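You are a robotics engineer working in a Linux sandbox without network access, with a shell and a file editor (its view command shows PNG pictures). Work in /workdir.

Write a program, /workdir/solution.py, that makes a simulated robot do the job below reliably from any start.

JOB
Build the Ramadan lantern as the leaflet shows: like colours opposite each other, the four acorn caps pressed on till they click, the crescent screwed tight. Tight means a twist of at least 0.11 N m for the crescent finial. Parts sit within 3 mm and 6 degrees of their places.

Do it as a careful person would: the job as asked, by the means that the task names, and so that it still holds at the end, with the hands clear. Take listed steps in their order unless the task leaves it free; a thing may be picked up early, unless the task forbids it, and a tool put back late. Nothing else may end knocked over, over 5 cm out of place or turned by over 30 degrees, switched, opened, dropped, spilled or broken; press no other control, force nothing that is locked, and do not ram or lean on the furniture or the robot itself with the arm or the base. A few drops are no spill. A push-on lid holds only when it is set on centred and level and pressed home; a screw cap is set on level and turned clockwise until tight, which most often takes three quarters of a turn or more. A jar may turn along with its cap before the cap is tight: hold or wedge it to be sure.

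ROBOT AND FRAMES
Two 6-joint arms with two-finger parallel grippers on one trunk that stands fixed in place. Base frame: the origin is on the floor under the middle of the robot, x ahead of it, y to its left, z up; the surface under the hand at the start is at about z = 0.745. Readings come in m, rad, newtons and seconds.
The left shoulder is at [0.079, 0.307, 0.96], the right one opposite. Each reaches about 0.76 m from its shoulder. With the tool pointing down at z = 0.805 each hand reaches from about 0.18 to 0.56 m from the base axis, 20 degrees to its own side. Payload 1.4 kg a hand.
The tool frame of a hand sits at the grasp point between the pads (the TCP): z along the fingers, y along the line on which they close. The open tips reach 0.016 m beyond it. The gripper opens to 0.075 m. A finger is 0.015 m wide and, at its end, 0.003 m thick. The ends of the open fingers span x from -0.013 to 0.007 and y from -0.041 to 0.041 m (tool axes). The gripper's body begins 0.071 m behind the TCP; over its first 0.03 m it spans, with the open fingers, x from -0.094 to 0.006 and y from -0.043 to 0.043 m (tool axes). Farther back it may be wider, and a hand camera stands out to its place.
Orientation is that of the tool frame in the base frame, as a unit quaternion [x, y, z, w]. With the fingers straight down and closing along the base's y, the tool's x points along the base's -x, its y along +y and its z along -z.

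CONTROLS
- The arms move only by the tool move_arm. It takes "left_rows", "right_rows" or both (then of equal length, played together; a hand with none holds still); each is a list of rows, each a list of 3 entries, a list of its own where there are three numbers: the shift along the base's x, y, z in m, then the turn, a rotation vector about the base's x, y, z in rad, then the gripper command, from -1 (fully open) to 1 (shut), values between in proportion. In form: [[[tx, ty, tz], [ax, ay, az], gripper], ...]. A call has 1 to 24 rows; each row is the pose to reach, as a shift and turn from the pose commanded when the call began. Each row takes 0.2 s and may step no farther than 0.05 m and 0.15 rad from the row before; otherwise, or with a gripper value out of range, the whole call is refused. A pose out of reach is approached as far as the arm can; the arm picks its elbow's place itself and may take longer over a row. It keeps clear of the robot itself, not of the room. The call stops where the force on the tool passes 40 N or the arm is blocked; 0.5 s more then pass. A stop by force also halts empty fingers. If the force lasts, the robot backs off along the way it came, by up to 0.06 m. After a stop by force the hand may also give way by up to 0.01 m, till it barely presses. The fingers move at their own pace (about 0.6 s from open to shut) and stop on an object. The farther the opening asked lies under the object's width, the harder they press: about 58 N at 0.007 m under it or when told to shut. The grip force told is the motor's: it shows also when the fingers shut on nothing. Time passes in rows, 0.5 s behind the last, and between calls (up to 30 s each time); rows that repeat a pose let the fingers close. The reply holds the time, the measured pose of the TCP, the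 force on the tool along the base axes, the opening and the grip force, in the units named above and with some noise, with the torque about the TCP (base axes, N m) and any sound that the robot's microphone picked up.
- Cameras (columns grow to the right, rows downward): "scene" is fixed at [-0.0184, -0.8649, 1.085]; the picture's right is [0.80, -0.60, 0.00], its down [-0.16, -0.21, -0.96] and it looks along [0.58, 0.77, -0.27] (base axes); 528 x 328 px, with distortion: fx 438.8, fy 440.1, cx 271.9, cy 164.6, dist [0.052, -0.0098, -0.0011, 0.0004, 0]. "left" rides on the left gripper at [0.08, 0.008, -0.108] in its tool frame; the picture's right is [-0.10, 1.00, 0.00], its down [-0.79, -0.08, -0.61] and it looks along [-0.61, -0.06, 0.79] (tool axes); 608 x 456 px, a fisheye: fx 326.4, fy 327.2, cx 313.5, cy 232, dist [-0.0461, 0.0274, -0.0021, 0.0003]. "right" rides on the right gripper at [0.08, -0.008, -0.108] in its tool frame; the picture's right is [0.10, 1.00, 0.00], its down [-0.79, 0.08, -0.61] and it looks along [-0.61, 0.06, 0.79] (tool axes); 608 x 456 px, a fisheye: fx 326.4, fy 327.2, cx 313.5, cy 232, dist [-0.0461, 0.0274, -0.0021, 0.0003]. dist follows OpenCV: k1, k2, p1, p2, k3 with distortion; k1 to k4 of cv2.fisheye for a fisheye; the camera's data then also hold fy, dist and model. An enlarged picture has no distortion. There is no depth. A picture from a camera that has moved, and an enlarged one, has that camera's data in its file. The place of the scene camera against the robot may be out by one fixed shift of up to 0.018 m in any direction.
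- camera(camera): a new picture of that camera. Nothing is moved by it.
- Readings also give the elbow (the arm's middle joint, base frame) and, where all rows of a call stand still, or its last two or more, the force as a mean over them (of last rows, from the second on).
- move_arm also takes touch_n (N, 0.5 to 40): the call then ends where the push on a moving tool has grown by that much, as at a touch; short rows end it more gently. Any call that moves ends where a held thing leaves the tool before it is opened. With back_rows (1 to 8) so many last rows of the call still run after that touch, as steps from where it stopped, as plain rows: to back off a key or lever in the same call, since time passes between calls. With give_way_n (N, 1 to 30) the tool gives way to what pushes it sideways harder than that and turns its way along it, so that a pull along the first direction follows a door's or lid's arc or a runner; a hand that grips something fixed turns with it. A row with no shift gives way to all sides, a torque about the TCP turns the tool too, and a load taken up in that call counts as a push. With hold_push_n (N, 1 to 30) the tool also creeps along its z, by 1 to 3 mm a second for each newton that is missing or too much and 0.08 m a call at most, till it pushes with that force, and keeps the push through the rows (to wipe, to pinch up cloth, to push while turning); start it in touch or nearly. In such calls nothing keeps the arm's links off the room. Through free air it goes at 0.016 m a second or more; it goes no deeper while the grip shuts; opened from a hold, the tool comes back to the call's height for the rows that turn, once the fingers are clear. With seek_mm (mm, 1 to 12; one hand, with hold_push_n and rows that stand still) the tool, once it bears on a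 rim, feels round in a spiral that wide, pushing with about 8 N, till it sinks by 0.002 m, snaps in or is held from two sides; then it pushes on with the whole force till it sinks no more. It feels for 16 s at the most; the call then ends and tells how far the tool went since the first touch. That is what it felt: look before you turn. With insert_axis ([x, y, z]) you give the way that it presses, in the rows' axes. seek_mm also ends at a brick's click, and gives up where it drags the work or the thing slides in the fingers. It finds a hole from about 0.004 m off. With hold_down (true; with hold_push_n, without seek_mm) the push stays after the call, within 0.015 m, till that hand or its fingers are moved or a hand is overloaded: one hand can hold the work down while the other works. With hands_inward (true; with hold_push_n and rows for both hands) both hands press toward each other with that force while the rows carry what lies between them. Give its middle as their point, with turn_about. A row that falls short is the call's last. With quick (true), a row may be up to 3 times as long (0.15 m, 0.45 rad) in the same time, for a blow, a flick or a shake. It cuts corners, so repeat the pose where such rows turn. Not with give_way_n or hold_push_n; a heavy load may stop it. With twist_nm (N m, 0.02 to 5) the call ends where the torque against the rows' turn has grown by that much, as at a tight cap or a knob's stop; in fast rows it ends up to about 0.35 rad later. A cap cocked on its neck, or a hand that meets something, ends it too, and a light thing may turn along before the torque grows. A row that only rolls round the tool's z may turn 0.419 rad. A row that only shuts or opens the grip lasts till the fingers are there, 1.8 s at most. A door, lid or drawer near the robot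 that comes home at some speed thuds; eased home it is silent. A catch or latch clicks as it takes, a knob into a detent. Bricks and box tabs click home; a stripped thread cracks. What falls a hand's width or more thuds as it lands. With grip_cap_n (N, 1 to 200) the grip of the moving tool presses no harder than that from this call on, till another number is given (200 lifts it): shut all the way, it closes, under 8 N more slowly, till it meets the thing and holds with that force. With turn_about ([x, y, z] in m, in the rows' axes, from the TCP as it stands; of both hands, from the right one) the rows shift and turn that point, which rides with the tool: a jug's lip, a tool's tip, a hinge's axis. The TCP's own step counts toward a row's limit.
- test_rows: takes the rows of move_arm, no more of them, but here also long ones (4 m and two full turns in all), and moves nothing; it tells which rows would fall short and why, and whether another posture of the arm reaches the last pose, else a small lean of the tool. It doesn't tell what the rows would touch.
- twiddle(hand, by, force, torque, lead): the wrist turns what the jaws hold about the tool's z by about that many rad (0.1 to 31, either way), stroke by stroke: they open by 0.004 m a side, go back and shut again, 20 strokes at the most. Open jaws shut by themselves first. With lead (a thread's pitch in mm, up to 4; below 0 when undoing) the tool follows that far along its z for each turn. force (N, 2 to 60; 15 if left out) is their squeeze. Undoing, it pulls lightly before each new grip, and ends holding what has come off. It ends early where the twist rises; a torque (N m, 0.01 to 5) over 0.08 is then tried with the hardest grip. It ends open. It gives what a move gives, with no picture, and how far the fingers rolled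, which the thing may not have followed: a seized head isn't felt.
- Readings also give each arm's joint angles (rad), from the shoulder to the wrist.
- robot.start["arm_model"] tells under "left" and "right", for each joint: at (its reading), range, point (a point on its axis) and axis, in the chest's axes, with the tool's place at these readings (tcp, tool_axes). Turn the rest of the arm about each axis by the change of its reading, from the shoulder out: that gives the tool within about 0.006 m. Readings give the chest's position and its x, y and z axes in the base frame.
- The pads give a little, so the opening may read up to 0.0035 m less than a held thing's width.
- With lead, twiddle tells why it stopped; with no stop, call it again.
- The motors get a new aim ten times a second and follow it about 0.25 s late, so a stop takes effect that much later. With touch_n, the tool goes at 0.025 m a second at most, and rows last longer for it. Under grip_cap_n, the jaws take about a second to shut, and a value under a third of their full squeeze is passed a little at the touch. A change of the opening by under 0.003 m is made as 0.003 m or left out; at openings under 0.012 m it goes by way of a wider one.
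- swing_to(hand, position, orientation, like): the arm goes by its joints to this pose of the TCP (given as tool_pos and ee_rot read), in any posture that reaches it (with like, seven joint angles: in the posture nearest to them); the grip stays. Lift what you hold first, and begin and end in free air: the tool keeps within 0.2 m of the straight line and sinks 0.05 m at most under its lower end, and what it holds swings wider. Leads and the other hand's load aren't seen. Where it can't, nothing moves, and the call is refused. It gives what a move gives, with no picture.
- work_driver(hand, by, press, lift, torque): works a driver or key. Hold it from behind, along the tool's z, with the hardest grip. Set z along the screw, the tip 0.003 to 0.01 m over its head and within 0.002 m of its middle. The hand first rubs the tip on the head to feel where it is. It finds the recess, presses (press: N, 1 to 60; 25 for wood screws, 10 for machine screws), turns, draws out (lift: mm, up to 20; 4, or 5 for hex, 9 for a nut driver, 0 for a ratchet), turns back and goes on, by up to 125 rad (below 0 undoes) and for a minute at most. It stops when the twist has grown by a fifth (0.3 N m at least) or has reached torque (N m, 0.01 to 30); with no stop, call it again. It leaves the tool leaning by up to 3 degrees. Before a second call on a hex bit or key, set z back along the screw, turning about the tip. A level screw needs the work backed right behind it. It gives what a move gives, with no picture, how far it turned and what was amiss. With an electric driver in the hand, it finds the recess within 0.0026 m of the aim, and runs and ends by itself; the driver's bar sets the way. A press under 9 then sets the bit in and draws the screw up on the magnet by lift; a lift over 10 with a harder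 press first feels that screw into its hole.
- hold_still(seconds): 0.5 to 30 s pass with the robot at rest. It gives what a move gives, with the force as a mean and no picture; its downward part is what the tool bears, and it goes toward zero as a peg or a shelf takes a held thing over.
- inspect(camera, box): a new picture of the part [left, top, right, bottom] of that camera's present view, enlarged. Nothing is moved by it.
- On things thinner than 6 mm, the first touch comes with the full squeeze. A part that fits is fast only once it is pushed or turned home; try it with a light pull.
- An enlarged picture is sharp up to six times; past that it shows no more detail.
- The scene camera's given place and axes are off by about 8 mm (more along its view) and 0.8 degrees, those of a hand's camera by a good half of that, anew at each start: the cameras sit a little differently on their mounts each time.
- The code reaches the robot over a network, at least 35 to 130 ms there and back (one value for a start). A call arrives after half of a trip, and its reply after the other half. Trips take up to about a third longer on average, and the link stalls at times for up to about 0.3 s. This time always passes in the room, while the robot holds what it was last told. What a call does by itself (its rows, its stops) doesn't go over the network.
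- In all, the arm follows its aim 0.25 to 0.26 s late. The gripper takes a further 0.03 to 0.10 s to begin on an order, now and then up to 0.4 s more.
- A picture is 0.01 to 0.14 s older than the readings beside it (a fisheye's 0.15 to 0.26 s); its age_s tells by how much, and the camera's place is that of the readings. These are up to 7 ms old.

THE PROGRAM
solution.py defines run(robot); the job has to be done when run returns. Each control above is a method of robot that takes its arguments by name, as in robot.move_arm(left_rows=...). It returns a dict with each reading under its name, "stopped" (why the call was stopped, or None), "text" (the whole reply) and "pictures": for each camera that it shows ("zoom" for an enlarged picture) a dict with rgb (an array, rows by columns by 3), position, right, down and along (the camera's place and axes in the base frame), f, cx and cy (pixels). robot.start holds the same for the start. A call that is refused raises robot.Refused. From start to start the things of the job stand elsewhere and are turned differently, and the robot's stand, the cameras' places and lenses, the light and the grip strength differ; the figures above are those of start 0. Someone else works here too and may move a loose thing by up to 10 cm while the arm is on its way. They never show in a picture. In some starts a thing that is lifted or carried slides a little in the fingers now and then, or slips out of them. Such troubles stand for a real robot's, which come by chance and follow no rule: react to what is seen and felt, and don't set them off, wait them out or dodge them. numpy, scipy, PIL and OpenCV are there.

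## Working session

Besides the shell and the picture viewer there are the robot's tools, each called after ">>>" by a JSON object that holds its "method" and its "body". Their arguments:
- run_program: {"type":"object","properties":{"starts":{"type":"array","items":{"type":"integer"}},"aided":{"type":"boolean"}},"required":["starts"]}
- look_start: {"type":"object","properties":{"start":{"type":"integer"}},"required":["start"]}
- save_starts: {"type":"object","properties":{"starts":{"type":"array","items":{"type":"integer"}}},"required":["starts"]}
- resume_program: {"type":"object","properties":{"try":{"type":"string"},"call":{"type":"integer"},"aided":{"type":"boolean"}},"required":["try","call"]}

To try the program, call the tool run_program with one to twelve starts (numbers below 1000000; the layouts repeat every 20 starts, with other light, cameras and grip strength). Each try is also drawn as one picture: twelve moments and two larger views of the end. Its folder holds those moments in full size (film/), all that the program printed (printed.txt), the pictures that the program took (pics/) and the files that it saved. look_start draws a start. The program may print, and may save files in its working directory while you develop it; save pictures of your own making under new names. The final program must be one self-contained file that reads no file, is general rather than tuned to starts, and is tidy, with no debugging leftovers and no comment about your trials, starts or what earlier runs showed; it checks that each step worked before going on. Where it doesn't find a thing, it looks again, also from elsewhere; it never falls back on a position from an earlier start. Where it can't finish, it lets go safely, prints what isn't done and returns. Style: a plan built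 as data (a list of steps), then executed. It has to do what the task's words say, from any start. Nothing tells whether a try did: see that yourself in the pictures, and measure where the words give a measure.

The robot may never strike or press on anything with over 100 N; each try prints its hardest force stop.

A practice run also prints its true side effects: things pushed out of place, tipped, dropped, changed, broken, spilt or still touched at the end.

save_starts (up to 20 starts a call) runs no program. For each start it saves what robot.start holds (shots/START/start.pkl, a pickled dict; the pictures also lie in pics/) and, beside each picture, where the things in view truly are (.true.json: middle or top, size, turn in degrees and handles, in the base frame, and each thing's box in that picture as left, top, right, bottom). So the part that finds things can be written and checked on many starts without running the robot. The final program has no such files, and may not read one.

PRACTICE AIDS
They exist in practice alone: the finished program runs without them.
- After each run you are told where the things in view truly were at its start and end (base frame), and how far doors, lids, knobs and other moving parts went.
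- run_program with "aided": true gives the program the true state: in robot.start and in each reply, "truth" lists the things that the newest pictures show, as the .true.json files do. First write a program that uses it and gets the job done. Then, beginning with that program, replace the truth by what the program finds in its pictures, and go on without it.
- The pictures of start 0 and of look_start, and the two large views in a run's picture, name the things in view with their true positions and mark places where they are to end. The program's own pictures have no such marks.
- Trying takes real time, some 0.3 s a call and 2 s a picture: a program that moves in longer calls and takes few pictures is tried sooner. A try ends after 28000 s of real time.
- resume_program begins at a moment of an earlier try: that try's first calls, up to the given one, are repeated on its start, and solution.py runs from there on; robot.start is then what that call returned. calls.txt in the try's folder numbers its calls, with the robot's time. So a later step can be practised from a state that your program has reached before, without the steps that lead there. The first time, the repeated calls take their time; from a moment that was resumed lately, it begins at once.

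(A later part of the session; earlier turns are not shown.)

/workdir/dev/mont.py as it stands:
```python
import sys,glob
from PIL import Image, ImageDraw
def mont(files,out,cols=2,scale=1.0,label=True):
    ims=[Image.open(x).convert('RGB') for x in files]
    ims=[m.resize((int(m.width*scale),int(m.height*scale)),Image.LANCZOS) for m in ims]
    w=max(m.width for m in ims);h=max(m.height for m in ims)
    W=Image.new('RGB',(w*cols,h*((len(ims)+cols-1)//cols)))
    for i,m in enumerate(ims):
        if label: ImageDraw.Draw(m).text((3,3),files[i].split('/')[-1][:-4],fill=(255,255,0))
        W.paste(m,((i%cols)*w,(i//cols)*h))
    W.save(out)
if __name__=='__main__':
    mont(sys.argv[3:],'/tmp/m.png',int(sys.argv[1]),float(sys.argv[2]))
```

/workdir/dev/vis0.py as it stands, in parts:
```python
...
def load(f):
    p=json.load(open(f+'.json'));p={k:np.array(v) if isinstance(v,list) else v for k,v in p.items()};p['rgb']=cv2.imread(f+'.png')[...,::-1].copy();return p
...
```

>>> {"method": "run_program", "body": {"starts": [120,121,123,125,126,127,128,129,130,132,134,138]}}

```text
start 120: the program ran to its end; ended at 2890 s after 1234 calls; force stops 0; side effects: none; picture: runs/041_start120/film.png
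truly, at the start (base frame, m): brass lantern base middle [0.446, -0.078, 0.805], turned -113.0 degrees; grooved pillar middle [0.349, 0.107, 0.797], turned -90.0 degrees; grooved pillar middle [0.413, 0.107, 0.797], turned -90.0 degrees; grooved pillar middle [0.477, 0.107, 0.797], turned -90.0 degrees; grooved pillar middle [0.541, 0.107, 0.797], turned -90.0 degrees; red glass pane middle [0.385, 0.307, 0.794], turned -90.0 degrees; green glass pane middle [0.385, 0.202, 0.794], turned -90.0 degrees; green glass pane middle [0.505, 0.307, 0.794], turned -90.0 degrees; red glass pane middle [0.505, 0.202, 0.794], turned -90.0 degrees; candle holder middle [0.436, -0.394, 0.759], turned 167.0 degrees; battery candle middle [0.374, -0.35, 0.781], turned 69.0 degrees; lantern top plate middle [0.487, -0.303, 0.758], turned -90.0 degrees; lantern dome middle [0.541, -0.486, 0.786], turned -128.0 degrees; acorn cap middle [0.313, -0.367, 0.757], turned 33.0 degrees; acorn cap middle [0.354, -0.397, 0.757], turned 136.0 degrees; acorn cap middle [0.611, -0.35, 0.752], turned 13.0 degrees
truly, at the end (base frame, m): brass lantern base middle [0.365, -0.021, 0.805], turned 180.0 degrees; grooved pillar middle [0.405, 0.02, 0.804], turned 0.0 degrees; grooved pillar middle [0.405, -0.061, 0.804], turned 180.0 degrees; grooved pillar middle [0.324, 0.02, 0.804], turned -90.0 degrees; grooved pillar middle [0.324, -0.06, 0.804], turned 180.0 degrees; red glass pane middle [0.324, -0.021, 0.806], turned 90.0 degrees; green glass pane middle [0.365, -0.06, 0.806], turned 0.0 degrees; green glass pane middle [0.365, 0.02, 0.806], turned 0.0 degrees; red glass pane middle [0.404, -0.02, 0.806], turned -90.0 degrees; lantern top plate middle [0.365, -0.021, 0.86], turned 89.0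 degrees; lantern dome middle [0.365, -0.021, 0.896], turned -2.0 degrees; acorn cap middle [0.325, 0.019, 0.865], turned 55.0 degrees; acorn cap middle [0.405, 0.019, 0.865], turned -48.0 degrees; acorn cap middle [0.405, -0.061, 0.865], turned -104.0 degrees; acorn cap middle [0.325, -0.061, 0.865], turned -80.0 degrees; crescent finial middle [0.365, -0.021, 0.948], turned 178.0 degrees
While trying to set the candle holder into the base: the right arm was stopped: stopped in row 5 (right hand): the held thing left the tool; the commanded pose is now the measured one
While trying to lay the top plate over the rods: the right arm was stopped: stopped in row 8 (right hand): the held thing left the tool; the commanded pose is now the measured one
While trying to press acorn cap 1 onto its rod: something is in the fingers' way
The lantern is built.

start 121: the program ran to its end; ended at 2521 s after 1047 calls; force stops 0; side effects: none; picture: runs/041_start121/film.png
truly, at the start (base frame, m): brass lantern base middle [0.461, 0.01, 0.805], turned -74.0 degrees; grooved pillar middle [0.345, 0.216, 0.797], turned -90.0 degrees; grooved pillar middle [0.409, 0.215, 0.797], turned -90.0 degrees; grooved pillar middle [0.473, 0.215, 0.797], turned -90.0 degrees; grooved pillar middle [0.537, 0.214, 0.797], turned -90.0 degrees; red glass pane middle [0.382, 0.415, 0.794], turned -90.0 degrees; green glass pane middle [0.381, 0.31, 0.794], turned -90.0 degrees; green glass pane middle [0.502, 0.414, 0.794], turned -90.0 degrees; red glass pane middle [0.501, 0.309, 0.794], turned -90.0 degrees; candle holder middle [0.366, -0.148, 0.759], turned -14.0 degrees; battery candle middle [0.356, -0.225, 0.781], turned -42.0 degrees; lantern top plate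 middle [0.472, -0.184, 0.758], turned -84.0 degrees; lantern dome middle [0.529, -0.288, 0.786], turned 150.0 degrees; acorn cap middle [0.366, -0.373, 0.757], turned -140.0 degrees; acorn cap middle [0.409, -0.271, 0.757], turned 149.0 degrees; acorn cap middle [0.498, -0.385, 0.757], turned -5.0 degrees
truly, at the end (base frame, m): brass lantern base middle [0.355, 0.022, 0.805], turned -86.0 degrees; grooved pillar middle [0.392, 0.066, 0.804], turned -86.0 degrees; grooved pillar middle [0.397, -0.015, 0.804], turned -176.0 degrees; grooved pillar middle [0.311, 0.06, 0.804], turned -176.0 degrees; grooved pillar middle [0.317, -0.02, 0.804], turned -176.0 degrees; red glass pane middle [0.394, 0.026, 0.806], turned 94.0 degrees; green glass pane middle [0.357, -0.017, 0.806], turned -176.0 degrees; green glass pane middle [0.352, 0.062, 0.806], turned -176.0 degrees; red glass pane middle [0.314, 0.02, 0.806], turned 94.0 degrees; lantern top plate middle [0.355, 0.022, 0.86], turned -87.0 degrees; lantern dome middle [0.355, 0.022, 0.896], turned -178.0 degrees; acorn cap middle [0.397, -0.015, 0.865], turned -88.0 degrees; acorn cap middle [0.312, 0.059, 0.865], turned 38.0 degrees; acorn cap middle [0.318, -0.02, 0.865], turned -133.0 degrees; acorn cap middle [0.392, 0.065, 0.865], turned 41.0 degrees; crescent finial middle [0.355, 0.022, 0.948], turned 93.0 degrees
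The lantern is built.

start 123: the program ran to its end; ended at 2395 s after 1046 calls; force stops 0; side effects: none; picture: runs/041_start123/film.png
truly, at the start (base frame, m): brass lantern base middle [0.403, -0.068, 0.805], turned -97.0 degrees; grooved pillar middle [0.297, 0.123, 0.797], turned -92.0 degrees; grooved pillar middle [0.361, 0.121, 0.797], turned -92.0 degrees; grooved pillar middle [0.425, 0.119, 0.797], turned -92.0 degrees; grooved pillar middle [0.489, 0.117, 0.797], turned -92.0 degrees; red glass pane middle [0.339, 0.322, 0.794], turned -92.0 degrees; green glass pane middle [0.336, 0.217, 0.794], turned -92.0 degrees; green glass pane middle [0.459, 0.318, 0.794], turned -92.0 degrees; red glass pane middle [0.456, 0.213, 0.794], turned -92.0 degrees; candle holder middle [0.347, -0.261, 0.759], turned 45.0 degrees; battery candle middle [0.397, -0.401, 0.781], turned -75.0 degrees; lantern top plate middle [0.445, -0.293, 0.758], turned -90.0 degrees; lantern dome middle [0.467, -0.46, 0.786], turned 28.0 degrees; acorn cap middle [0.295, -0.381, 0.757], turned 44.0 degrees; acorn cap middle [0.565, -0.405, 0.752], turned -8.0 degrees; acorn cap middle [0.308, -0.316, 0.757], turned -94.0 degrees
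truly, at the end (base frame, m): brass lantern base middle [0.345, -0.003, 0.805], turned -89.0 degrees; grooved pillar middle [0.384, 0.038, 0.804], turned -89.0 degrees; grooved pillar middle [0.386, -0.042, 0.804], turned -89.0 degrees; grooved pillar middle [0.304, 0.036, 0.804], turned -179.0 degrees; grooved pillar middle [0.306, -0.044, 0.804], turned -178.0 degrees; green glass pane middle [0.346, -0.042, 0.806], turned 1.0 degrees; green glass pane middle [0.343, 0.038, 0.806], turned -179.0 degrees; red glass pane middle [0.305, -0.004, 0.806], turned -89.0 degrees; lantern top plate middle [0.345, -0.003, 0.86], turned 90.0 degrees; lantern dome middle [0.345, -0.003, 0.896], turned 89.0 degrees; acorn cap middle [0.386, -0.042, 0.865], turned -83.0 degrees; acorn cap middle [0.306, -0.044, 0.865], turned -102.0 degrees; acorn cap middle [0.384, 0.038, 0.865], turned -52.0 degrees; acorn cap middle [0.304, 0.036, 0.865], turned -26.0 degrees; crescent finial middle [0.345, -0.003, 0.948], turned 177.0 degrees; fittings tray middle [0.395, -0.363, 0.751], turned -90.0 degrees
While trying to press acorn cap 2 onto its rod: the acorn cap has moved
The lantern is built.

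start 125: the program ran to its end; ended at 2522 s after 1069 calls; force stops 0; side effects: none; picture: runs/041_start125/film.png
truly, at the start (base frame, m): brass lantern base middle [0.454, -0.094, 0.805], turned -100.0 degrees; grooved pillar middle [0.357, 0.119, 0.797], turned -91.0 degrees; grooved pillar middle [0.421, 0.118, 0.797], turned -91.0 degrees; grooved pillar middle [0.485, 0.117, 0.797], turned -91.0 degrees; grooved pillar middle [0.549, 0.116, 0.797], turned -91.0 degrees; red glass pane middle [0.397, 0.318, 0.794], turned -91.0 degrees; green glass pane middle [0.395, 0.213, 0.794], turned -91.0 degrees; green glass pane middle [0.517, 0.316, 0.794], turned -91.0 degrees; red glass pane middle [0.515, 0.211, 0.794], turned -91.0 degrees; candle holder middle [0.351, -0.267, 0.759], turned -86.0 degrees; battery candle middle [0.382, -0.351, 0.781], turned -41.0 degrees; lantern top plate middle [0.487, -0.287, 0.758], turned -86.0 degrees; lantern dome middle [0.516, -0.4, 0.786], turned -86.0 degrees; acorn cap middle [0.437, -0.368, 0.757], turned 127.0 degrees; acorn cap middle [0.385, -0.414, 0.757], turned -155.0 degrees; acorn cap middle [0.331, -0.472, 0.757], turned 11.0 degrees
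truly, at the end (base frame, m): brass lantern base middle [0.372, -0.011, 0.805], turned -88.0 degrees; grooved pillar middle [0.41, 0.031, 0.804], turned -88.0 degrees; grooved pillar middle [0.413, -0.049, 0.804], turned -178.0 degrees; grooved pillar middle [0.33, 0.028, 0.804], turned -178.0 degrees; grooved pillar middle [0.333, -0.052, 0.804], turned -178.0 degrees; red glass pane middle [0.411, -0.009, 0.806], turned 92.0 degrees; green glass pane middle [0.373, -0.05, 0.806], turned 2.0 degrees; green glass pane middle [0.37, 0.029, 0.806], turned -178.0 degrees; red glass pane middle [0.332, -0.012, 0.806], turned -88.0 degrees; lantern top plate middle [0.372, -0.011, 0.86], turned -89.0 degrees; lantern dome middle [0.372, -0.011, 0.896], turned -90.0 degrees; acorn cap middle [0.41, 0.031, 0.865], turned -138.0 degrees; acorn cap middle [0.414, -0.049, 0.865], turned 25.0 degrees; acorn cap middle [0.33, 0.028, 0.865], turned -62.0 degrees; acorn cap middle [0.334, -0.052, 0.865], turned -93.0 degrees; crescent finial middle [0.372, -0.011, 0.948], turned 90.0 degrees
While trying to press acorn cap 1 onto its rod: the acorn cap has moved
The lantern is built.

start 126: the program ran to its end; ended at 2440 s after 1157 calls; force stops 0; side effects: fanous acorn1 on the floor; picture: runs/041_start126/film.png
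truly, at the start (base frame, m): brass lantern base middle [0.413, 0.035, 0.805], turned -65.0 degrees; grooved pillar middle [0.349, 0.207, 0.797], turned -90.0 degrees; grooved pillar middle [0.413, 0.207, 0.797], turned -90.0 degrees; grooved pillar middle [0.477, 0.207, 0.797], turned -90.0 degrees; grooved pillar middle [0.541, 0.207, 0.797], turned -90.0 degrees; red glass pane middle [0.385, 0.407, 0.794], turned -90.0 degrees; green glass pane middle [0.385, 0.302, 0.794], turned -90.0 degrees; green glass pane middle [0.505, 0.407, 0.794], turned -90.0 degrees; red glass pane middle [0.505, 0.302, 0.794], turned -90.0 degrees; candle holder middle [0.323, -0.32, 0.759], turned 7.0 degrees; battery candle middle [0.504, -0.405, 0.781], turned -178.0 degrees; lantern top plate middle [0.439, -0.204, 0.758], turned -4.0 degrees; lantern dome middle [0.43, -0.319, 0.786], turned -160.0 degrees; acorn cap middle [0.529, -0.205, 0.757], turned -77.0 degrees; acorn cap middle [0.558, -0.275, 0.757], turned -128.0 degrees; acorn cap middle [0.565, -0.349, 0.757], turned 3.0 degrees
truly, at the end (base frame, m): brass lantern base middle [0.344, 0.024, 0.805], turned -8.0 degrees; grooved pillar middle [0.378, -0.02, 0.804], turned -98.0 degrees; grooved pillar middle [0.31, 0.07, 0.804], turned -8.0 degrees; grooved pillar middle [0.299, -0.01, 0.804], turned 172.0 degrees; green glass pane middle [0.339, -0.015, 0.806], turned 173.0 degrees; green glass pane middle [0.349, 0.065, 0.806], turned 172.0 degrees; red glass pane middle [0.304, 0.03, 0.806], turned 82.0 degrees; battery candle middle [0.343, 0.023, 0.791], turned -94.0 degrees; lantern top plate middle [0.344, 0.025, 0.86], turned -98.0 degrees; lantern dome middle [0.43, -0.319, 0.786], turned -160.0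 degrees; acorn cap middle [0.379, -0.021, 0.865], turned -76.0 degrees; acorn cap middle [0.31, 0.069, 0.865], turned -29.0 degrees; acorn cap middle [0.389, 0.059, 0.865], turned -135.0 degrees; crescent finial middle [0.341, -0.173, 0.756], turned -108.0 degrees; fittings tray middle [0.433, -0.279, 0.751], turned -84.0 degrees; pane tray middle [0.445, 0.317, 0.758], turned -90.0 degrees
While trying to stand the candle in the holder: the candle does not sit in its place
While trying to press acorn cap 4 onto its rod: the acorn cap is not where it was
While trying to press acorn cap 4 onto its rod: the fingers missed the acorn cap
While trying to press acorn cap 4 onto its rod: the acorn cap is not where it was
While trying to press acorn cap 4 onto its rod: the acorn cap is not where it was
While trying to press acorn cap 4 onto its rod: the acorn cap is not where it was
While trying to press acorn cap 4 onto its rod: the fingers missed the acorn cap
While trying to press acorn cap 4 onto its rod: the acorn cap is not where it was
While trying to press acorn cap 4 onto its rod: the fingers missed the acorn cap
While trying to press acorn cap 4 onto its rod: the acorn cap has moved
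While trying to press acorn cap 4 onto its rod: the acorn cap is not where it was
Giving up, since 10 tries have failed. Not done:
- press acorn cap 4 onto its rod
- set the dome into the collar
- screw the crescent onto the dome

start 127: the program ran to its end; ended at 2536 s after 1102 calls; force stops 0; side effects: none; picture: runs/041_start127/film.png
truly, at the start (base frame, m): brass lantern base middle [0.384, -0.045, 0.805], turned -104.0 degrees; grooved pillar middle [0.299, 0.161, 0.797], turned -91.0 degrees; grooved pillar middle [0.363, 0.16, 0.797], turned -91.0 degrees; grooved pillar middle [0.427, 0.158, 0.797], turned -91.0 degrees; grooved pillar middle [0.491, 0.157, 0.797], turned -91.0 degrees; red glass pane middle [0.339, 0.36, 0.794], turned -91.0 degrees; green glass pane middle [0.337, 0.255, 0.794], turned -91.0 degrees; green glass pane middle [0.459, 0.358, 0.794], turned -91.0 degrees; red glass pane middle [0.457, 0.253, 0.794], turned -91.0 degrees; candle holder middle [0.289, -0.218, 0.759], turned -115.0 degrees; battery candle middle [0.326, -0.413, 0.781], turned 157.0 degrees; lantern top plate middle [0.408, -0.221, 0.758], turned -87.0 degrees; lantern dome middle [0.47, -0.349, 0.786], turned -87.0 degrees; acorn cap middle [0.408, -0.373, 0.757], turned 81.0 degrees; acorn cap middle [0.406, -0.439, 0.757], turned 90.0 degrees; acorn cap middle [0.483, -0.414, 0.757], turned -82.0 degrees
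truly, at the end (base frame, m): brass lantern base middle [0.345, 0.017, 0.805], turned -96.0 degrees; grooved pillar middle [0.309, 0.061, 0.804], turned -7.0 degrees; grooved pillar middle [0.389, 0.052, 0.804], turned -97.0 degrees; grooved pillar middle [0.38, -0.027, 0.804], turned -97.0 degrees; grooved pillar middle [0.3, -0.018, 0.804], turned 173.0 degrees; red glass pane middle [0.384, 0.012, 0.806], turned 83.0 degrees; green glass pane middle [0.34, -0.023, 0.806], turned -6.0 degrees; green glass pane middle [0.349, 0.057, 0.806], turned 173.0 degrees; red glass pane middle [0.305, 0.022, 0.806], turned -97.0 degrees; lantern top plate middle [0.345, 0.017, 0.86], turned 172.0 degrees; lantern dome middle [0.345, 0.017, 0.896], turned -99.0 degrees; acorn cap middle [0.301, -0.019, 0.865], turned -95.0 degrees; acorn cap middle [0.31, 0.061, 0.865], turned 5.0 degrees; acorn cap middle [0.389, 0.052, 0.865], turned -99.0 degrees; acorn cap middle [0.38, -0.028, 0.865], turned -135.0 degrees; crescent finial middle [0.345, 0.017, 0.948], turned 173.0 degrees
While trying to set the candle holder into the base: the candle holder has moved
The lantern is built.

start 128: the program ran to its end; ended at 2320 s after 1007 calls; force stops 0; side effects: none; picture: runs/041_start128/film.png
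truly, at the start (base frame, m): brass lantern base middle [0.423, 0.008, 0.805], turned -104.0 degrees; grooved pillar middle [0.299, 0.157, 0.797], turned -90.0 degrees; grooved pillar middle [0.363, 0.157, 0.797], turned -90.0 degrees; grooved pillar middle [0.427, 0.157, 0.797], turned -90.0 degrees; grooved pillar middle [0.491, 0.157, 0.797], turned -90.0 degrees; red glass pane middle [0.335, 0.357, 0.794], turned -90.0 degrees; green glass pane middle [0.335, 0.252, 0.794], turned -90.0 degrees; green glass pane middle [0.455, 0.357, 0.794], turned -90.0 degrees; red glass pane middle [0.455, 0.252, 0.794], turned -90.0 degrees; candle holder middle [0.29, -0.221, 0.759], turned -94.0 degrees; battery candle middle [0.275, -0.429, 0.781], turned 166.0 degrees; lantern top plate middle [0.422, -0.261, 0.758], turned -94.0 degrees; lantern dome middle [0.468, -0.376, 0.786], turned 48.0 degrees; acorn cap middle [0.368, -0.348, 0.757], turned 160.0 degrees; acorn cap middle [0.348, -0.231, 0.757], turned 3.0 degrees; acorn cap middle [0.384, -0.383, 0.757], turned 138.0 degrees
truly, at the end (base frame, m): brass lantern base middle [0.35, 0.025, 0.805], turned -94.0 degrees; grooved pillar middle [0.313, 0.068, 0.804], turned -4.0 degrees; grooved pillar middle [0.393, 0.062, 0.804], turned -95.0 degrees; grooved pillar middle [0.387, -0.018, 0.804], turned -95.0 degrees; grooved pillar middle [0.306, -0.012, 0.804], turned 176.0 degrees; red glass pane middle [0.39, 0.022, 0.806], turned 86.0 degrees; green glass pane middle [0.346, -0.015, 0.806], turned -4.0 degrees; green glass pane middle [0.353, 0.066, 0.806], turned 175.0 degrees; red glass pane middle [0.309, 0.028, 0.806], turned -94.0 degrees; lantern top plate middle [0.35, 0.025, 0.86], turned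 174.0 degrees; lantern dome middle [0.35, 0.025, 0.896], turned 83.0 degrees; acorn cap middle [0.313, 0.068, 0.865], turned 35.0 degrees; acorn cap middle [0.393, 0.062, 0.865], turned -79.0 degrees; acorn cap middle [0.387, -0.018, 0.865], turned -94.0 degrees; acorn cap middle [0.307, -0.012, 0.865], turned -83.0 degrees; crescent finial middle [0.35, 0.025, 0.948], turned 84.0 degrees
The lantern is built.

start 129: the program ran to its end; ended at 2553 s after 1084 calls; force stops 0; side effects: none; picture: runs/041_start129/film.png
truly, at the start (base frame, m): brass lantern base middle [0.446, 0.106, 0.805], turned -60.0 degrees; grooved pillar middle [0.291, 0.266, 0.797], turned -93.0 degrees; grooved pillar middle [0.355, 0.263, 0.797], turned -93.0 degrees; grooved pillar middle [0.419, 0.26, 0.797], turned -93.0 degrees; grooved pillar middle [0.483, 0.257, 0.797], turned -93.0 degrees; red glass pane middle [0.337, 0.464, 0.794], turned -93.0 degrees; green glass pane middle [0.332, 0.359, 0.794], turned -93.0 degrees; green glass pane middle [0.457, 0.458, 0.794], turned -93.0 degrees; red glass pane middle [0.451, 0.353, 0.794], turned -93.0 degrees; candle holder middle [0.31, -0.113, 0.759], turned -90.0 degrees; battery candle middle [0.347, -0.183, 0.781], turned 122.0 degrees; lantern top plate middle [0.445, -0.143, 0.758], turned -90.0 degrees; lantern dome middle [0.496, -0.278, 0.786], turned -90.0 degrees; acorn cap middle [0.285, -0.201, 0.757], turned -24.0 degrees; acorn cap middle [0.581, -0.305, 0.752], turned -62.0 degrees; acorn cap middle [0.269, -0.101, 0.757], turned 133.0 degrees
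truly, at the end (base frame, m): brass lantern base middle [0.345, 0.023, 0.805], turned -3.0 degrees; grooved pillar middle [0.307, 0.066, 0.804], turned -93.0 degrees; grooved pillar middle [0.387, 0.062, 0.804], turned -93.0 degrees; grooved pillar middle [0.383, -0.018, 0.804], turned -93.0 degrees; grooved pillar middle [0.303, -0.014, 0.804], turned 177.0 degrees; red glass pane middle [0.385, 0.021, 0.806], turned 87.0 degrees; green glass pane middle [0.344, -0.016, 0.806], turned 177.0 degrees; green glass pane middle [0.347, 0.064, 0.806], turned 177.0 degrees; red glass pane middle [0.305, 0.026, 0.806], turned 87.0 degrees; lantern top plate middle [0.345, 0.023, 0.86], turned -94.0 degrees; lantern dome middle [0.345, 0.024, 0.896], turned -95.0 degrees; acorn cap middle [0.387, 0.062, 0.865], turned -130.0 degrees; acorn cap middle [0.307, 0.065, 0.865], turned -36.0 degrees; acorn cap middle [0.303, -0.015, 0.865], turned -119.0 degrees; acorn cap middle [0.383, -0.018, 0.865], turned -128.0 degrees; crescent finial middle [0.345, 0.024, 0.948], turned 175.0 degrees
The lantern is built.

start 130: the program ran to its end; ended at 2407 s after 1050 calls; force stops 0; side effects: none; picture: runs/041_start130/film.png
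truly, at the start (base frame, m): brass lantern base middle [0.526, 0.111, 0.805], turned -75.0 degrees; grooved pillar middle [0.394, 0.273, 0.797], turned -93.0 degrees; grooved pillar middle [0.458, 0.269, 0.797], turned -93.0 degrees; grooved pillar middle [0.522, 0.265, 0.797], turned -93.0 degrees; grooved pillar middle [0.585, 0.262, 0.797], turned -93.0 degrees; red glass pane middle [0.441, 0.47, 0.794], turned -93.0 degrees; green glass pane middle [0.435, 0.365, 0.794], turned -93.0 degrees; green glass pane middle [0.561, 0.464, 0.794], turned -93.0 degrees; red glass pane middle [0.555, 0.359, 0.794], turned -93.0 degrees; candle holder middle [0.383, -0.125, 0.759], turned -174.0 degrees; battery candle middle [0.378, -0.269, 0.781], turned 49.0 degrees; lantern top plate middle [0.533, -0.169, 0.758], turned -92.0 degrees; lantern dome middle [0.577, -0.285, 0.786], turned -115.0 degrees; acorn cap middle [0.433, -0.34, 0.757], turned 146.0 degrees; acorn cap middle [0.488, -0.34, 0.757], turned -95.0 degrees; acorn cap middle [0.665, -0.2, 0.752], turned 31.0 degrees
truly, at the end (base frame, m): brass lantern base middle [0.355, 0.025, 0.805], turned -4.0 degrees; grooved pillar middle [0.398, 0.062, 0.804], turned -95.0 degrees; grooved pillar middle [0.392, -0.018, 0.804], turned -95.0 degrees; grooved pillar middle [0.318, 0.069, 0.804], turned 176.0 degrees; grooved pillar middle [0.312, -0.011, 0.804], turned 176.0 degrees; red glass pane middle [0.394, 0.022, 0.806], turned 85.0 degrees; green glass pane middle [0.352, -0.015, 0.806], turned 176.0 degrees; green glass pane middle [0.358, 0.066, 0.806], turned 176.0 degrees; red glass pane middle [0.315, 0.029, 0.806], turned 86.0 degrees; lantern top plate middle [0.355, 0.025, 0.86], turned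 174.0 degrees; lantern dome middle [0.355, 0.025, 0.896], turned -7.0 degrees; acorn cap middle [0.392, -0.018, 0.865], turned -95.0 degrees; acorn cap middle [0.398, 0.062, 0.865], turned -113.0 degrees; acorn cap middle [0.312, -0.012, 0.865], turned -78.0 degrees; acorn cap middle [0.318, 0.068, 0.865], turned -22.0 degrees; crescent finial middle [0.355, 0.025, 0.948], turned 83.0 degrees
While trying to press acorn cap 3 onto its rod: the acorn cap cannot be got at
The lantern is built.

start 132: the program ran to its end; ended at 2568 s after 1124 calls; force stops 0; side effects: none; picture: runs/041_start132/film.png
truly, at the start (base frame, m): brass lantern base middle [0.431, -0.008, 0.805], turned -110.0 degrees; grooved pillar middle [0.353, 0.223, 0.797], turned -91.0 degrees; grooved pillar middle [0.417, 0.222, 0.797], turned -91.0 degrees; grooved pillar middle [0.481, 0.22, 0.797], turned -91.0 degrees; grooved pillar middle [0.545, 0.219, 0.797], turned -91.0 degrees; red glass pane middle [0.394, 0.422, 0.794], turned -91.0 degrees; green glass pane middle [0.392, 0.318, 0.794], turned -91.0 degrees; green glass pane middle [0.514, 0.42, 0.794], turned -91.0 degrees; red glass pane middle [0.511, 0.315, 0.794], turned -91.0 degrees; candle holder middle [0.325, -0.153, 0.759], turned 107.0 degrees; battery candle middle [0.365, -0.245, 0.781], turned 18.0 degrees; lantern top plate middle [0.476, -0.224, 0.758], turned 30.0 degrees; lantern dome middle [0.528, -0.343, 0.786], turned 6.0 degrees; acorn cap middle [0.473, -0.328, 0.757], turned 26.0 degrees; acorn cap middle [0.325, -0.288, 0.757], turned -170.0 degrees; acorn cap middle [0.365, -0.341, 0.757], turned -76.0 degrees
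truly, at the end (base frame, m): brass lantern base middle [0.356, 0.025, 0.805], turned -168.0 degrees; grooved pillar middle [0.388, 0.073, 0.804], turned -78.0 degrees; grooved pillar middle [0.404, -0.006, 0.804], turned -168.0 degrees; grooved pillar middle [0.309, 0.056, 0.804], turned -78.0 degrees; grooved pillar middle [0.325, -0.022, 0.804], turned -168.0 degrees; green glass pane middle [0.365, -0.014, 0.806], turned -168.0 degrees; green glass pane middle [0.348, 0.064, 0.806], turned -168.0 degrees; red glass pane middle [0.316, 0.017, 0.806], turned 102.0 degrees; lantern top plate middle [0.356, 0.025, 0.86], turned -169.0 degrees; lantern dome middle [0.356, 0.025, 0.896], turned 9.0 degrees; acorn cap middle [0.326, -0.023, 0.865], turned -143.0 degrees; acorn cap middle [0.309, 0.056, 0.865], turned 164.0 degrees; acorn cap middle [0.404, -0.006, 0.865], turned -76.0 degrees; acorn cap middle [0.387, 0.072, 0.865], turned 54.0 degrees; crescent finial middle [0.356, 0.025, 0.948], turned 97.0 degrees; fittings tray middle [0.432, -0.269, 0.751], turned -90.0 degrees
While trying to press acorn cap 1 onto its rod: the acorn cap is not where it was
The lantern is built.

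start 134: the program ran to its end; ended at 2343 s after 1021 calls; force stops 0; side effects: none; picture: runs/041_start134/film.png
truly, at the start (base frame, m): brass lantern base middle [0.424, 0.096, 0.805], turned -91.0 degrees; grooved pillar middle [0.299, 0.257, 0.797], turned -90.0 degrees; grooved pillar middle [0.363, 0.257, 0.797], turned -90.0 degrees; grooved pillar middle [0.427, 0.257, 0.797], turned -90.0 degrees; grooved pillar middle [0.491, 0.257, 0.797], turned -90.0 degrees; red glass pane middle [0.335, 0.457, 0.794], turned -90.0 degrees; green glass pane middle [0.335, 0.352, 0.794], turned -90.0 degrees; green glass pane middle [0.455, 0.457, 0.794], turned -90.0 degrees; red glass pane middle [0.455, 0.352, 0.794], turned -90.0 degrees; candle holder middle [0.342, -0.119, 0.759], turned 35.0 degrees; battery candle middle [0.337, -0.184, 0.781], turned -53.0 degrees; lantern top plate middle [0.45, -0.114, 0.758], turned 178.0 degrees; lantern dome middle [0.46, -0.248, 0.786], turned -88.0 degrees; acorn cap middle [0.399, -0.234, 0.757], turned 44.0 degrees; acorn cap middle [0.414, -0.309, 0.757], turned -107.0 degrees; acorn cap middle [0.561, -0.329, 0.752], turned 1.0 degrees
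truly, at the end (base frame, m): brass lantern base middle [0.35, 0.027, 0.805], turned -88.0 degrees; grooved pillar middle [0.308, 0.066, 0.804], turned 2.0 degrees; grooved pillar middle [0.388, 0.068, 0.804], turned -88.0 degrees; grooved pillar middle [0.391, -0.012, 0.804], turned -179.0 degrees; grooved pillar middle [0.311, -0.015, 0.804], turned -178.0 degrees; red glass pane middle [0.39, 0.028, 0.806], turned 92.0 degrees; green glass pane middle [0.35, -0.013, 0.806], turned -178.0 degrees; green glass pane middle [0.348, 0.067, 0.806], turned -178.0 degrees; red glass pane middle [0.31, 0.026, 0.806], turned 92.0 degrees; lantern top plate middle [0.35, 0.027, 0.86], turned -179.0 degrees; lantern dome middle [0.35, 0.027, 0.896], turned -1.0 degrees; acorn cap middle [0.388, 0.068, 0.865], turned -112.0 degrees; acorn cap middle [0.308, 0.065, 0.865], turned -24.0 degrees; acorn cap middle [0.391, -0.012, 0.865], turned -82.0 degrees; acorn cap middle [0.311, -0.015, 0.865], turned -115.0 degrees; crescent finial middle [0.35, 0.027, 0.948], turned 179.0 degrees
The lantern is built.

start 138: the program ran to its end; ended at 2493 s after 1065 calls; force stops 0; side effects: none; picture: runs/041_start138/film.png
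truly, at the start (base frame, m): brass lantern base middle [0.489, -0.096, 0.805], turned -66.0 degrees; grooved pillar middle [0.349, 0.117, 0.797], turned -91.0 degrees; grooved pillar middle [0.413, 0.116, 0.797], turned -91.0 degrees; grooved pillar middle [0.477, 0.114, 0.797], turned -91.0 degrees; grooved pillar middle [0.54, 0.113, 0.797], turned -91.0 degrees; red glass pane middle [0.389, 0.316, 0.794], turned -91.0 degrees; green glass pane middle [0.387, 0.211, 0.794], turned -91.0 degrees; green glass pane middle [0.509, 0.314, 0.794], turned -91.0 degrees; red glass pane middle [0.507, 0.209, 0.794], turned -91.0 degrees; candle holder middle [0.356, -0.293, 0.759], turned 27.0 degrees; battery candle middle [0.355, -0.348, 0.781], turned -88.0 degrees; lantern top plate middle [0.488, -0.298, 0.758], turned -88.0 degrees; lantern dome middle [0.513, -0.412, 0.786], turned -88.0 degrees; acorn cap middle [0.344, -0.386, 0.757], turned 48.0 degrees; acorn cap middle [0.383, -0.439, 0.757], turned -163.0 degrees; acorn cap middle [0.452, -0.491, 0.757], turned -10.0 degrees
truly, at the end (base frame, m): brass lantern base middle [0.362, -0.011, 0.805], turned -65.0 degrees; grooved pillar middle [0.382, 0.043, 0.804], turned -155.0 degrees; grooved pillar middle [0.416, -0.03, 0.804], turned -155.0 degrees; grooved pillar middle [0.309, 0.009, 0.804], turned -155.0 degrees; grooved pillar middle [0.343, -0.064, 0.804], turned -155.0 degrees; red glass pane middle [0.399, 0.007, 0.806], turned 115.0 degrees; green glass pane middle [0.38, -0.047, 0.806], turned 25.0 degrees; green glass pane middle [0.346, 0.026, 0.806], turned -155.0 degrees; red glass pane middle [0.326, -0.028, 0.806], turned -65.0 degrees; lantern top plate middle [0.362, -0.011,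 0.86], turned -66.0 degrees; lantern dome middle [0.362, -0.011, 0.896], turned -68.0 degrees; acorn cap middle [0.382, 0.042, 0.865], turned -96.0 degrees; acorn cap middle [0.309, 0.009, 0.865], turned -19.0 degrees; acorn cap middle [0.415, -0.03, 0.865], turned -65.0 degrees; acorn cap middle [0.343, -0.064, 0.865], turned -94.0 degrees; crescent finial middle [0.362, -0.011, 0.948], turned -159.0 degrees
The lantern is built.
```

```bash
cd /workdir; python3 - <<'E'
import glob,os,json
fs=sorted(glob.glob('runs/041_start126/pics/*.png'),key=lambda f:int(os.path.basename(f).split('_')[0]))
for f in fs:
    n=int(os.path.basename(f).split('_')[0])
    if 590<n<760:
        j=json.load(open(f[:-4]+'.json'))
        print(os.path.basename(f)[:-4],[round(x,2) for x in j['position']],[round(x,1) for x in j['along']],end=' | ')
E
```

```text
591_zoom [0.32, 0.04, 1.04] [0.4, -0.4, -0.8] | 604_zoom [0.48, -0.42, 0.94] [0.5, 0.5, -0.7] | 606_zoom [0.45, -0.39, 0.87] [0.8, 0.3, -0.4] | 622_zoom [0.33, -0.35, 0.9] [0.3, -0.8, -0.6] | 625_zoom [0.44, -0.38, 0.87] [-0.6, -0.7, -0.4] | 631_zoom [0.43, -0.38, 0.87] [-0.6, -0.7, -0.4] | 641_zoom [0.3, -0.43, 0.93] [0.6, -0.2, -0.8] | 643_zoom [0.3, -0.48, 0.93] [0.4, 0.0, -0.9] | 650_zoom [0.3, -0.48, 0.93] [0.4, 0.0, -0.9] | 652_zoom [0.28, -0.14, 0.86] [0.1, 0.9, 0.4] | 653_zoom [0.28, -0.14, 0.86] [0.1, 0.9, 0.4] | 656_zoom [0.28, -0.14, 0.84] [0.1, 0.9, 0.4] | 657_zoom [0.28, -0.14, 0.84] [0.1, 0.9, 0.4] | 666_zoom [0.17, -0.05, 1.04] [0.8, 0.1, -0.6] | 667_zoom [0.17, -0.05, 1.04] [0.8, 0.1, -0.6] | 669_zoom [0.14, -0.03, 0.99] [0.9, 0.2, -0.3] | 672_zoom [0.38, 0.02, 1.03] [-0.6, -0.2, -0.8] | 678_zoom [0.38, 0.01, 1.03] [-0.6, -0.2, -0.8] | 680_zoom [0.29, 0.15, 1.02] [0.2, -0.6, -0.8] | 681_zoom [0.29, 0.15, 1.02] [0.2,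 -0.6, -0.8] | 683_zoom [0.29, 0.15, 1.0] [0.2, -0.6, -0.8] | 684_zoom [0.29, 0.15, 1.0] [0.2, -0.6, -0.8] | 692_zoom [0.34, 0.26, 0.98] [-0.1, -1.0, -0.3] | 693_zoom [0.34, 0.26, 0.98] [-0.1, -1.0, -0.3] | 695_zoom [0.27, 0.14, 1.03] [0.3, -0.5, -0.8] | 709_zoom [0.58, -0.38, 0.93] [-0.2, 0.7, -0.7] | 711_zoom [0.45, -0.23, 0.88] [0.8, -0.3, -0.5] | 728_zoom [0.29, -0.35, 0.96] [0.4, -0.5, -0.8] | 730_zoom [0.3, -0.36, 0.93] [0.2, -0.5, -0.9] | 735_zoom [0.3, -0.36, 0.93] [0.2, -0.5, -0.9] | 738_zoom [0.28, -0.14, 0.85] [0.1, 0.9, 0.5] | 739_zoom [0.28, -0.14, 0.85] [0.1, 0.9, 0.5] | 741_zoom [0.28, -0.13, 0.83] [0.1, 0.9, 0.5] | 742_zoom [0.28, -0.13, 0.83] [0.1, 0.9, 0.5] | 751_zoom [0.14, -0.05, 1.02] [0.9, 0.2, -0.5] | 753_zoom [0.38, -0.16, 0.98] [-0.4, 0.8, -0.4] | 755_right [0.17, -0.35, 1.1] [0.7, -0.0, -0.7] | 757_right [0.29, -0.42, 1.09] [0.7, 0.3, -0.6] | 759_right [0.42, -0.36, 1.11] [0.5, 0.4, -0.8] | 
```

```bash
cd /workdir && export OMP_NUM_THREADS=1 OPENBLAS_NUM_THREADS=1 && A=runs/041_start126/pics; python3 dev/mont.py 4 0.55 $(for n in 652 653 656 657 735 738 739 741 742 751 753; do echo $A/${n}_zoom.png; done); grep -n "" runs/041_start126/calls.txt | sed -n '660,715p' | cut -d: -f2 | tr '\n' ';'
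```

```text
660 1464.1 s move_arm;661 1467.2 s move_arm;662 1470.5 s move_arm;663 1473.7 s move_arm;664 1475.4 s move_arm;665 1476.2 s move_arm;666 1478.6 s move_arm;667 1480.7 s move_arm;668 1480.9 s inspect;669 1484.1 s move_arm;670 1484.2 s inspect;671 1487.8 s move_arm;672 1490.8 s move_arm;673 1492.0 s move_arm;674 1494.5 s move_arm;675 1494.6 s inspect;676 1500.9 s move_arm;677 1502.3 s move_arm;678 1502.5 s inspect;679 1503.4 s inspect;680 1507.5 s move_arm;681 1507.6 s inspect;682 1508.5 s inspect;683 1512.7 s move_arm;684 1515.3 s move_arm;685 1517.9 s move_arm;686 1520.6 s move_arm;687 1522.5 s move_arm;688 1523.5 s move_arm;689 1524.9 s move_arm;690 1529.1 s move_arm;691 1529.2 s inspect;692 1534.0 s move_arm;693 1534.1 s inspect;694 1538.8 s move_arm;695 1539.0 s camera;696 1541.1 s move_arm;697 1541.3 s camera;698 1543.5 s move_arm;699 1543.7 s camera;700 1546.3 s move_arm;701 1546.5 s camera;702 1548.5 s move_arm;703 1548.7 s camera;704 1551.4 s move_arm;705 1551.5 s camera;706 1555.0 s move_arm;707 1555.1 s camera;708 1559.4 s move_arm;709 1559.5 s camera;710 1563.2 s move_arm;711 1563.3 s camera;712 1566.8 s move_arm;713 1567.0 s camera;714 1569.0 s move_arm;715 1570.8 s move_arm;
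```

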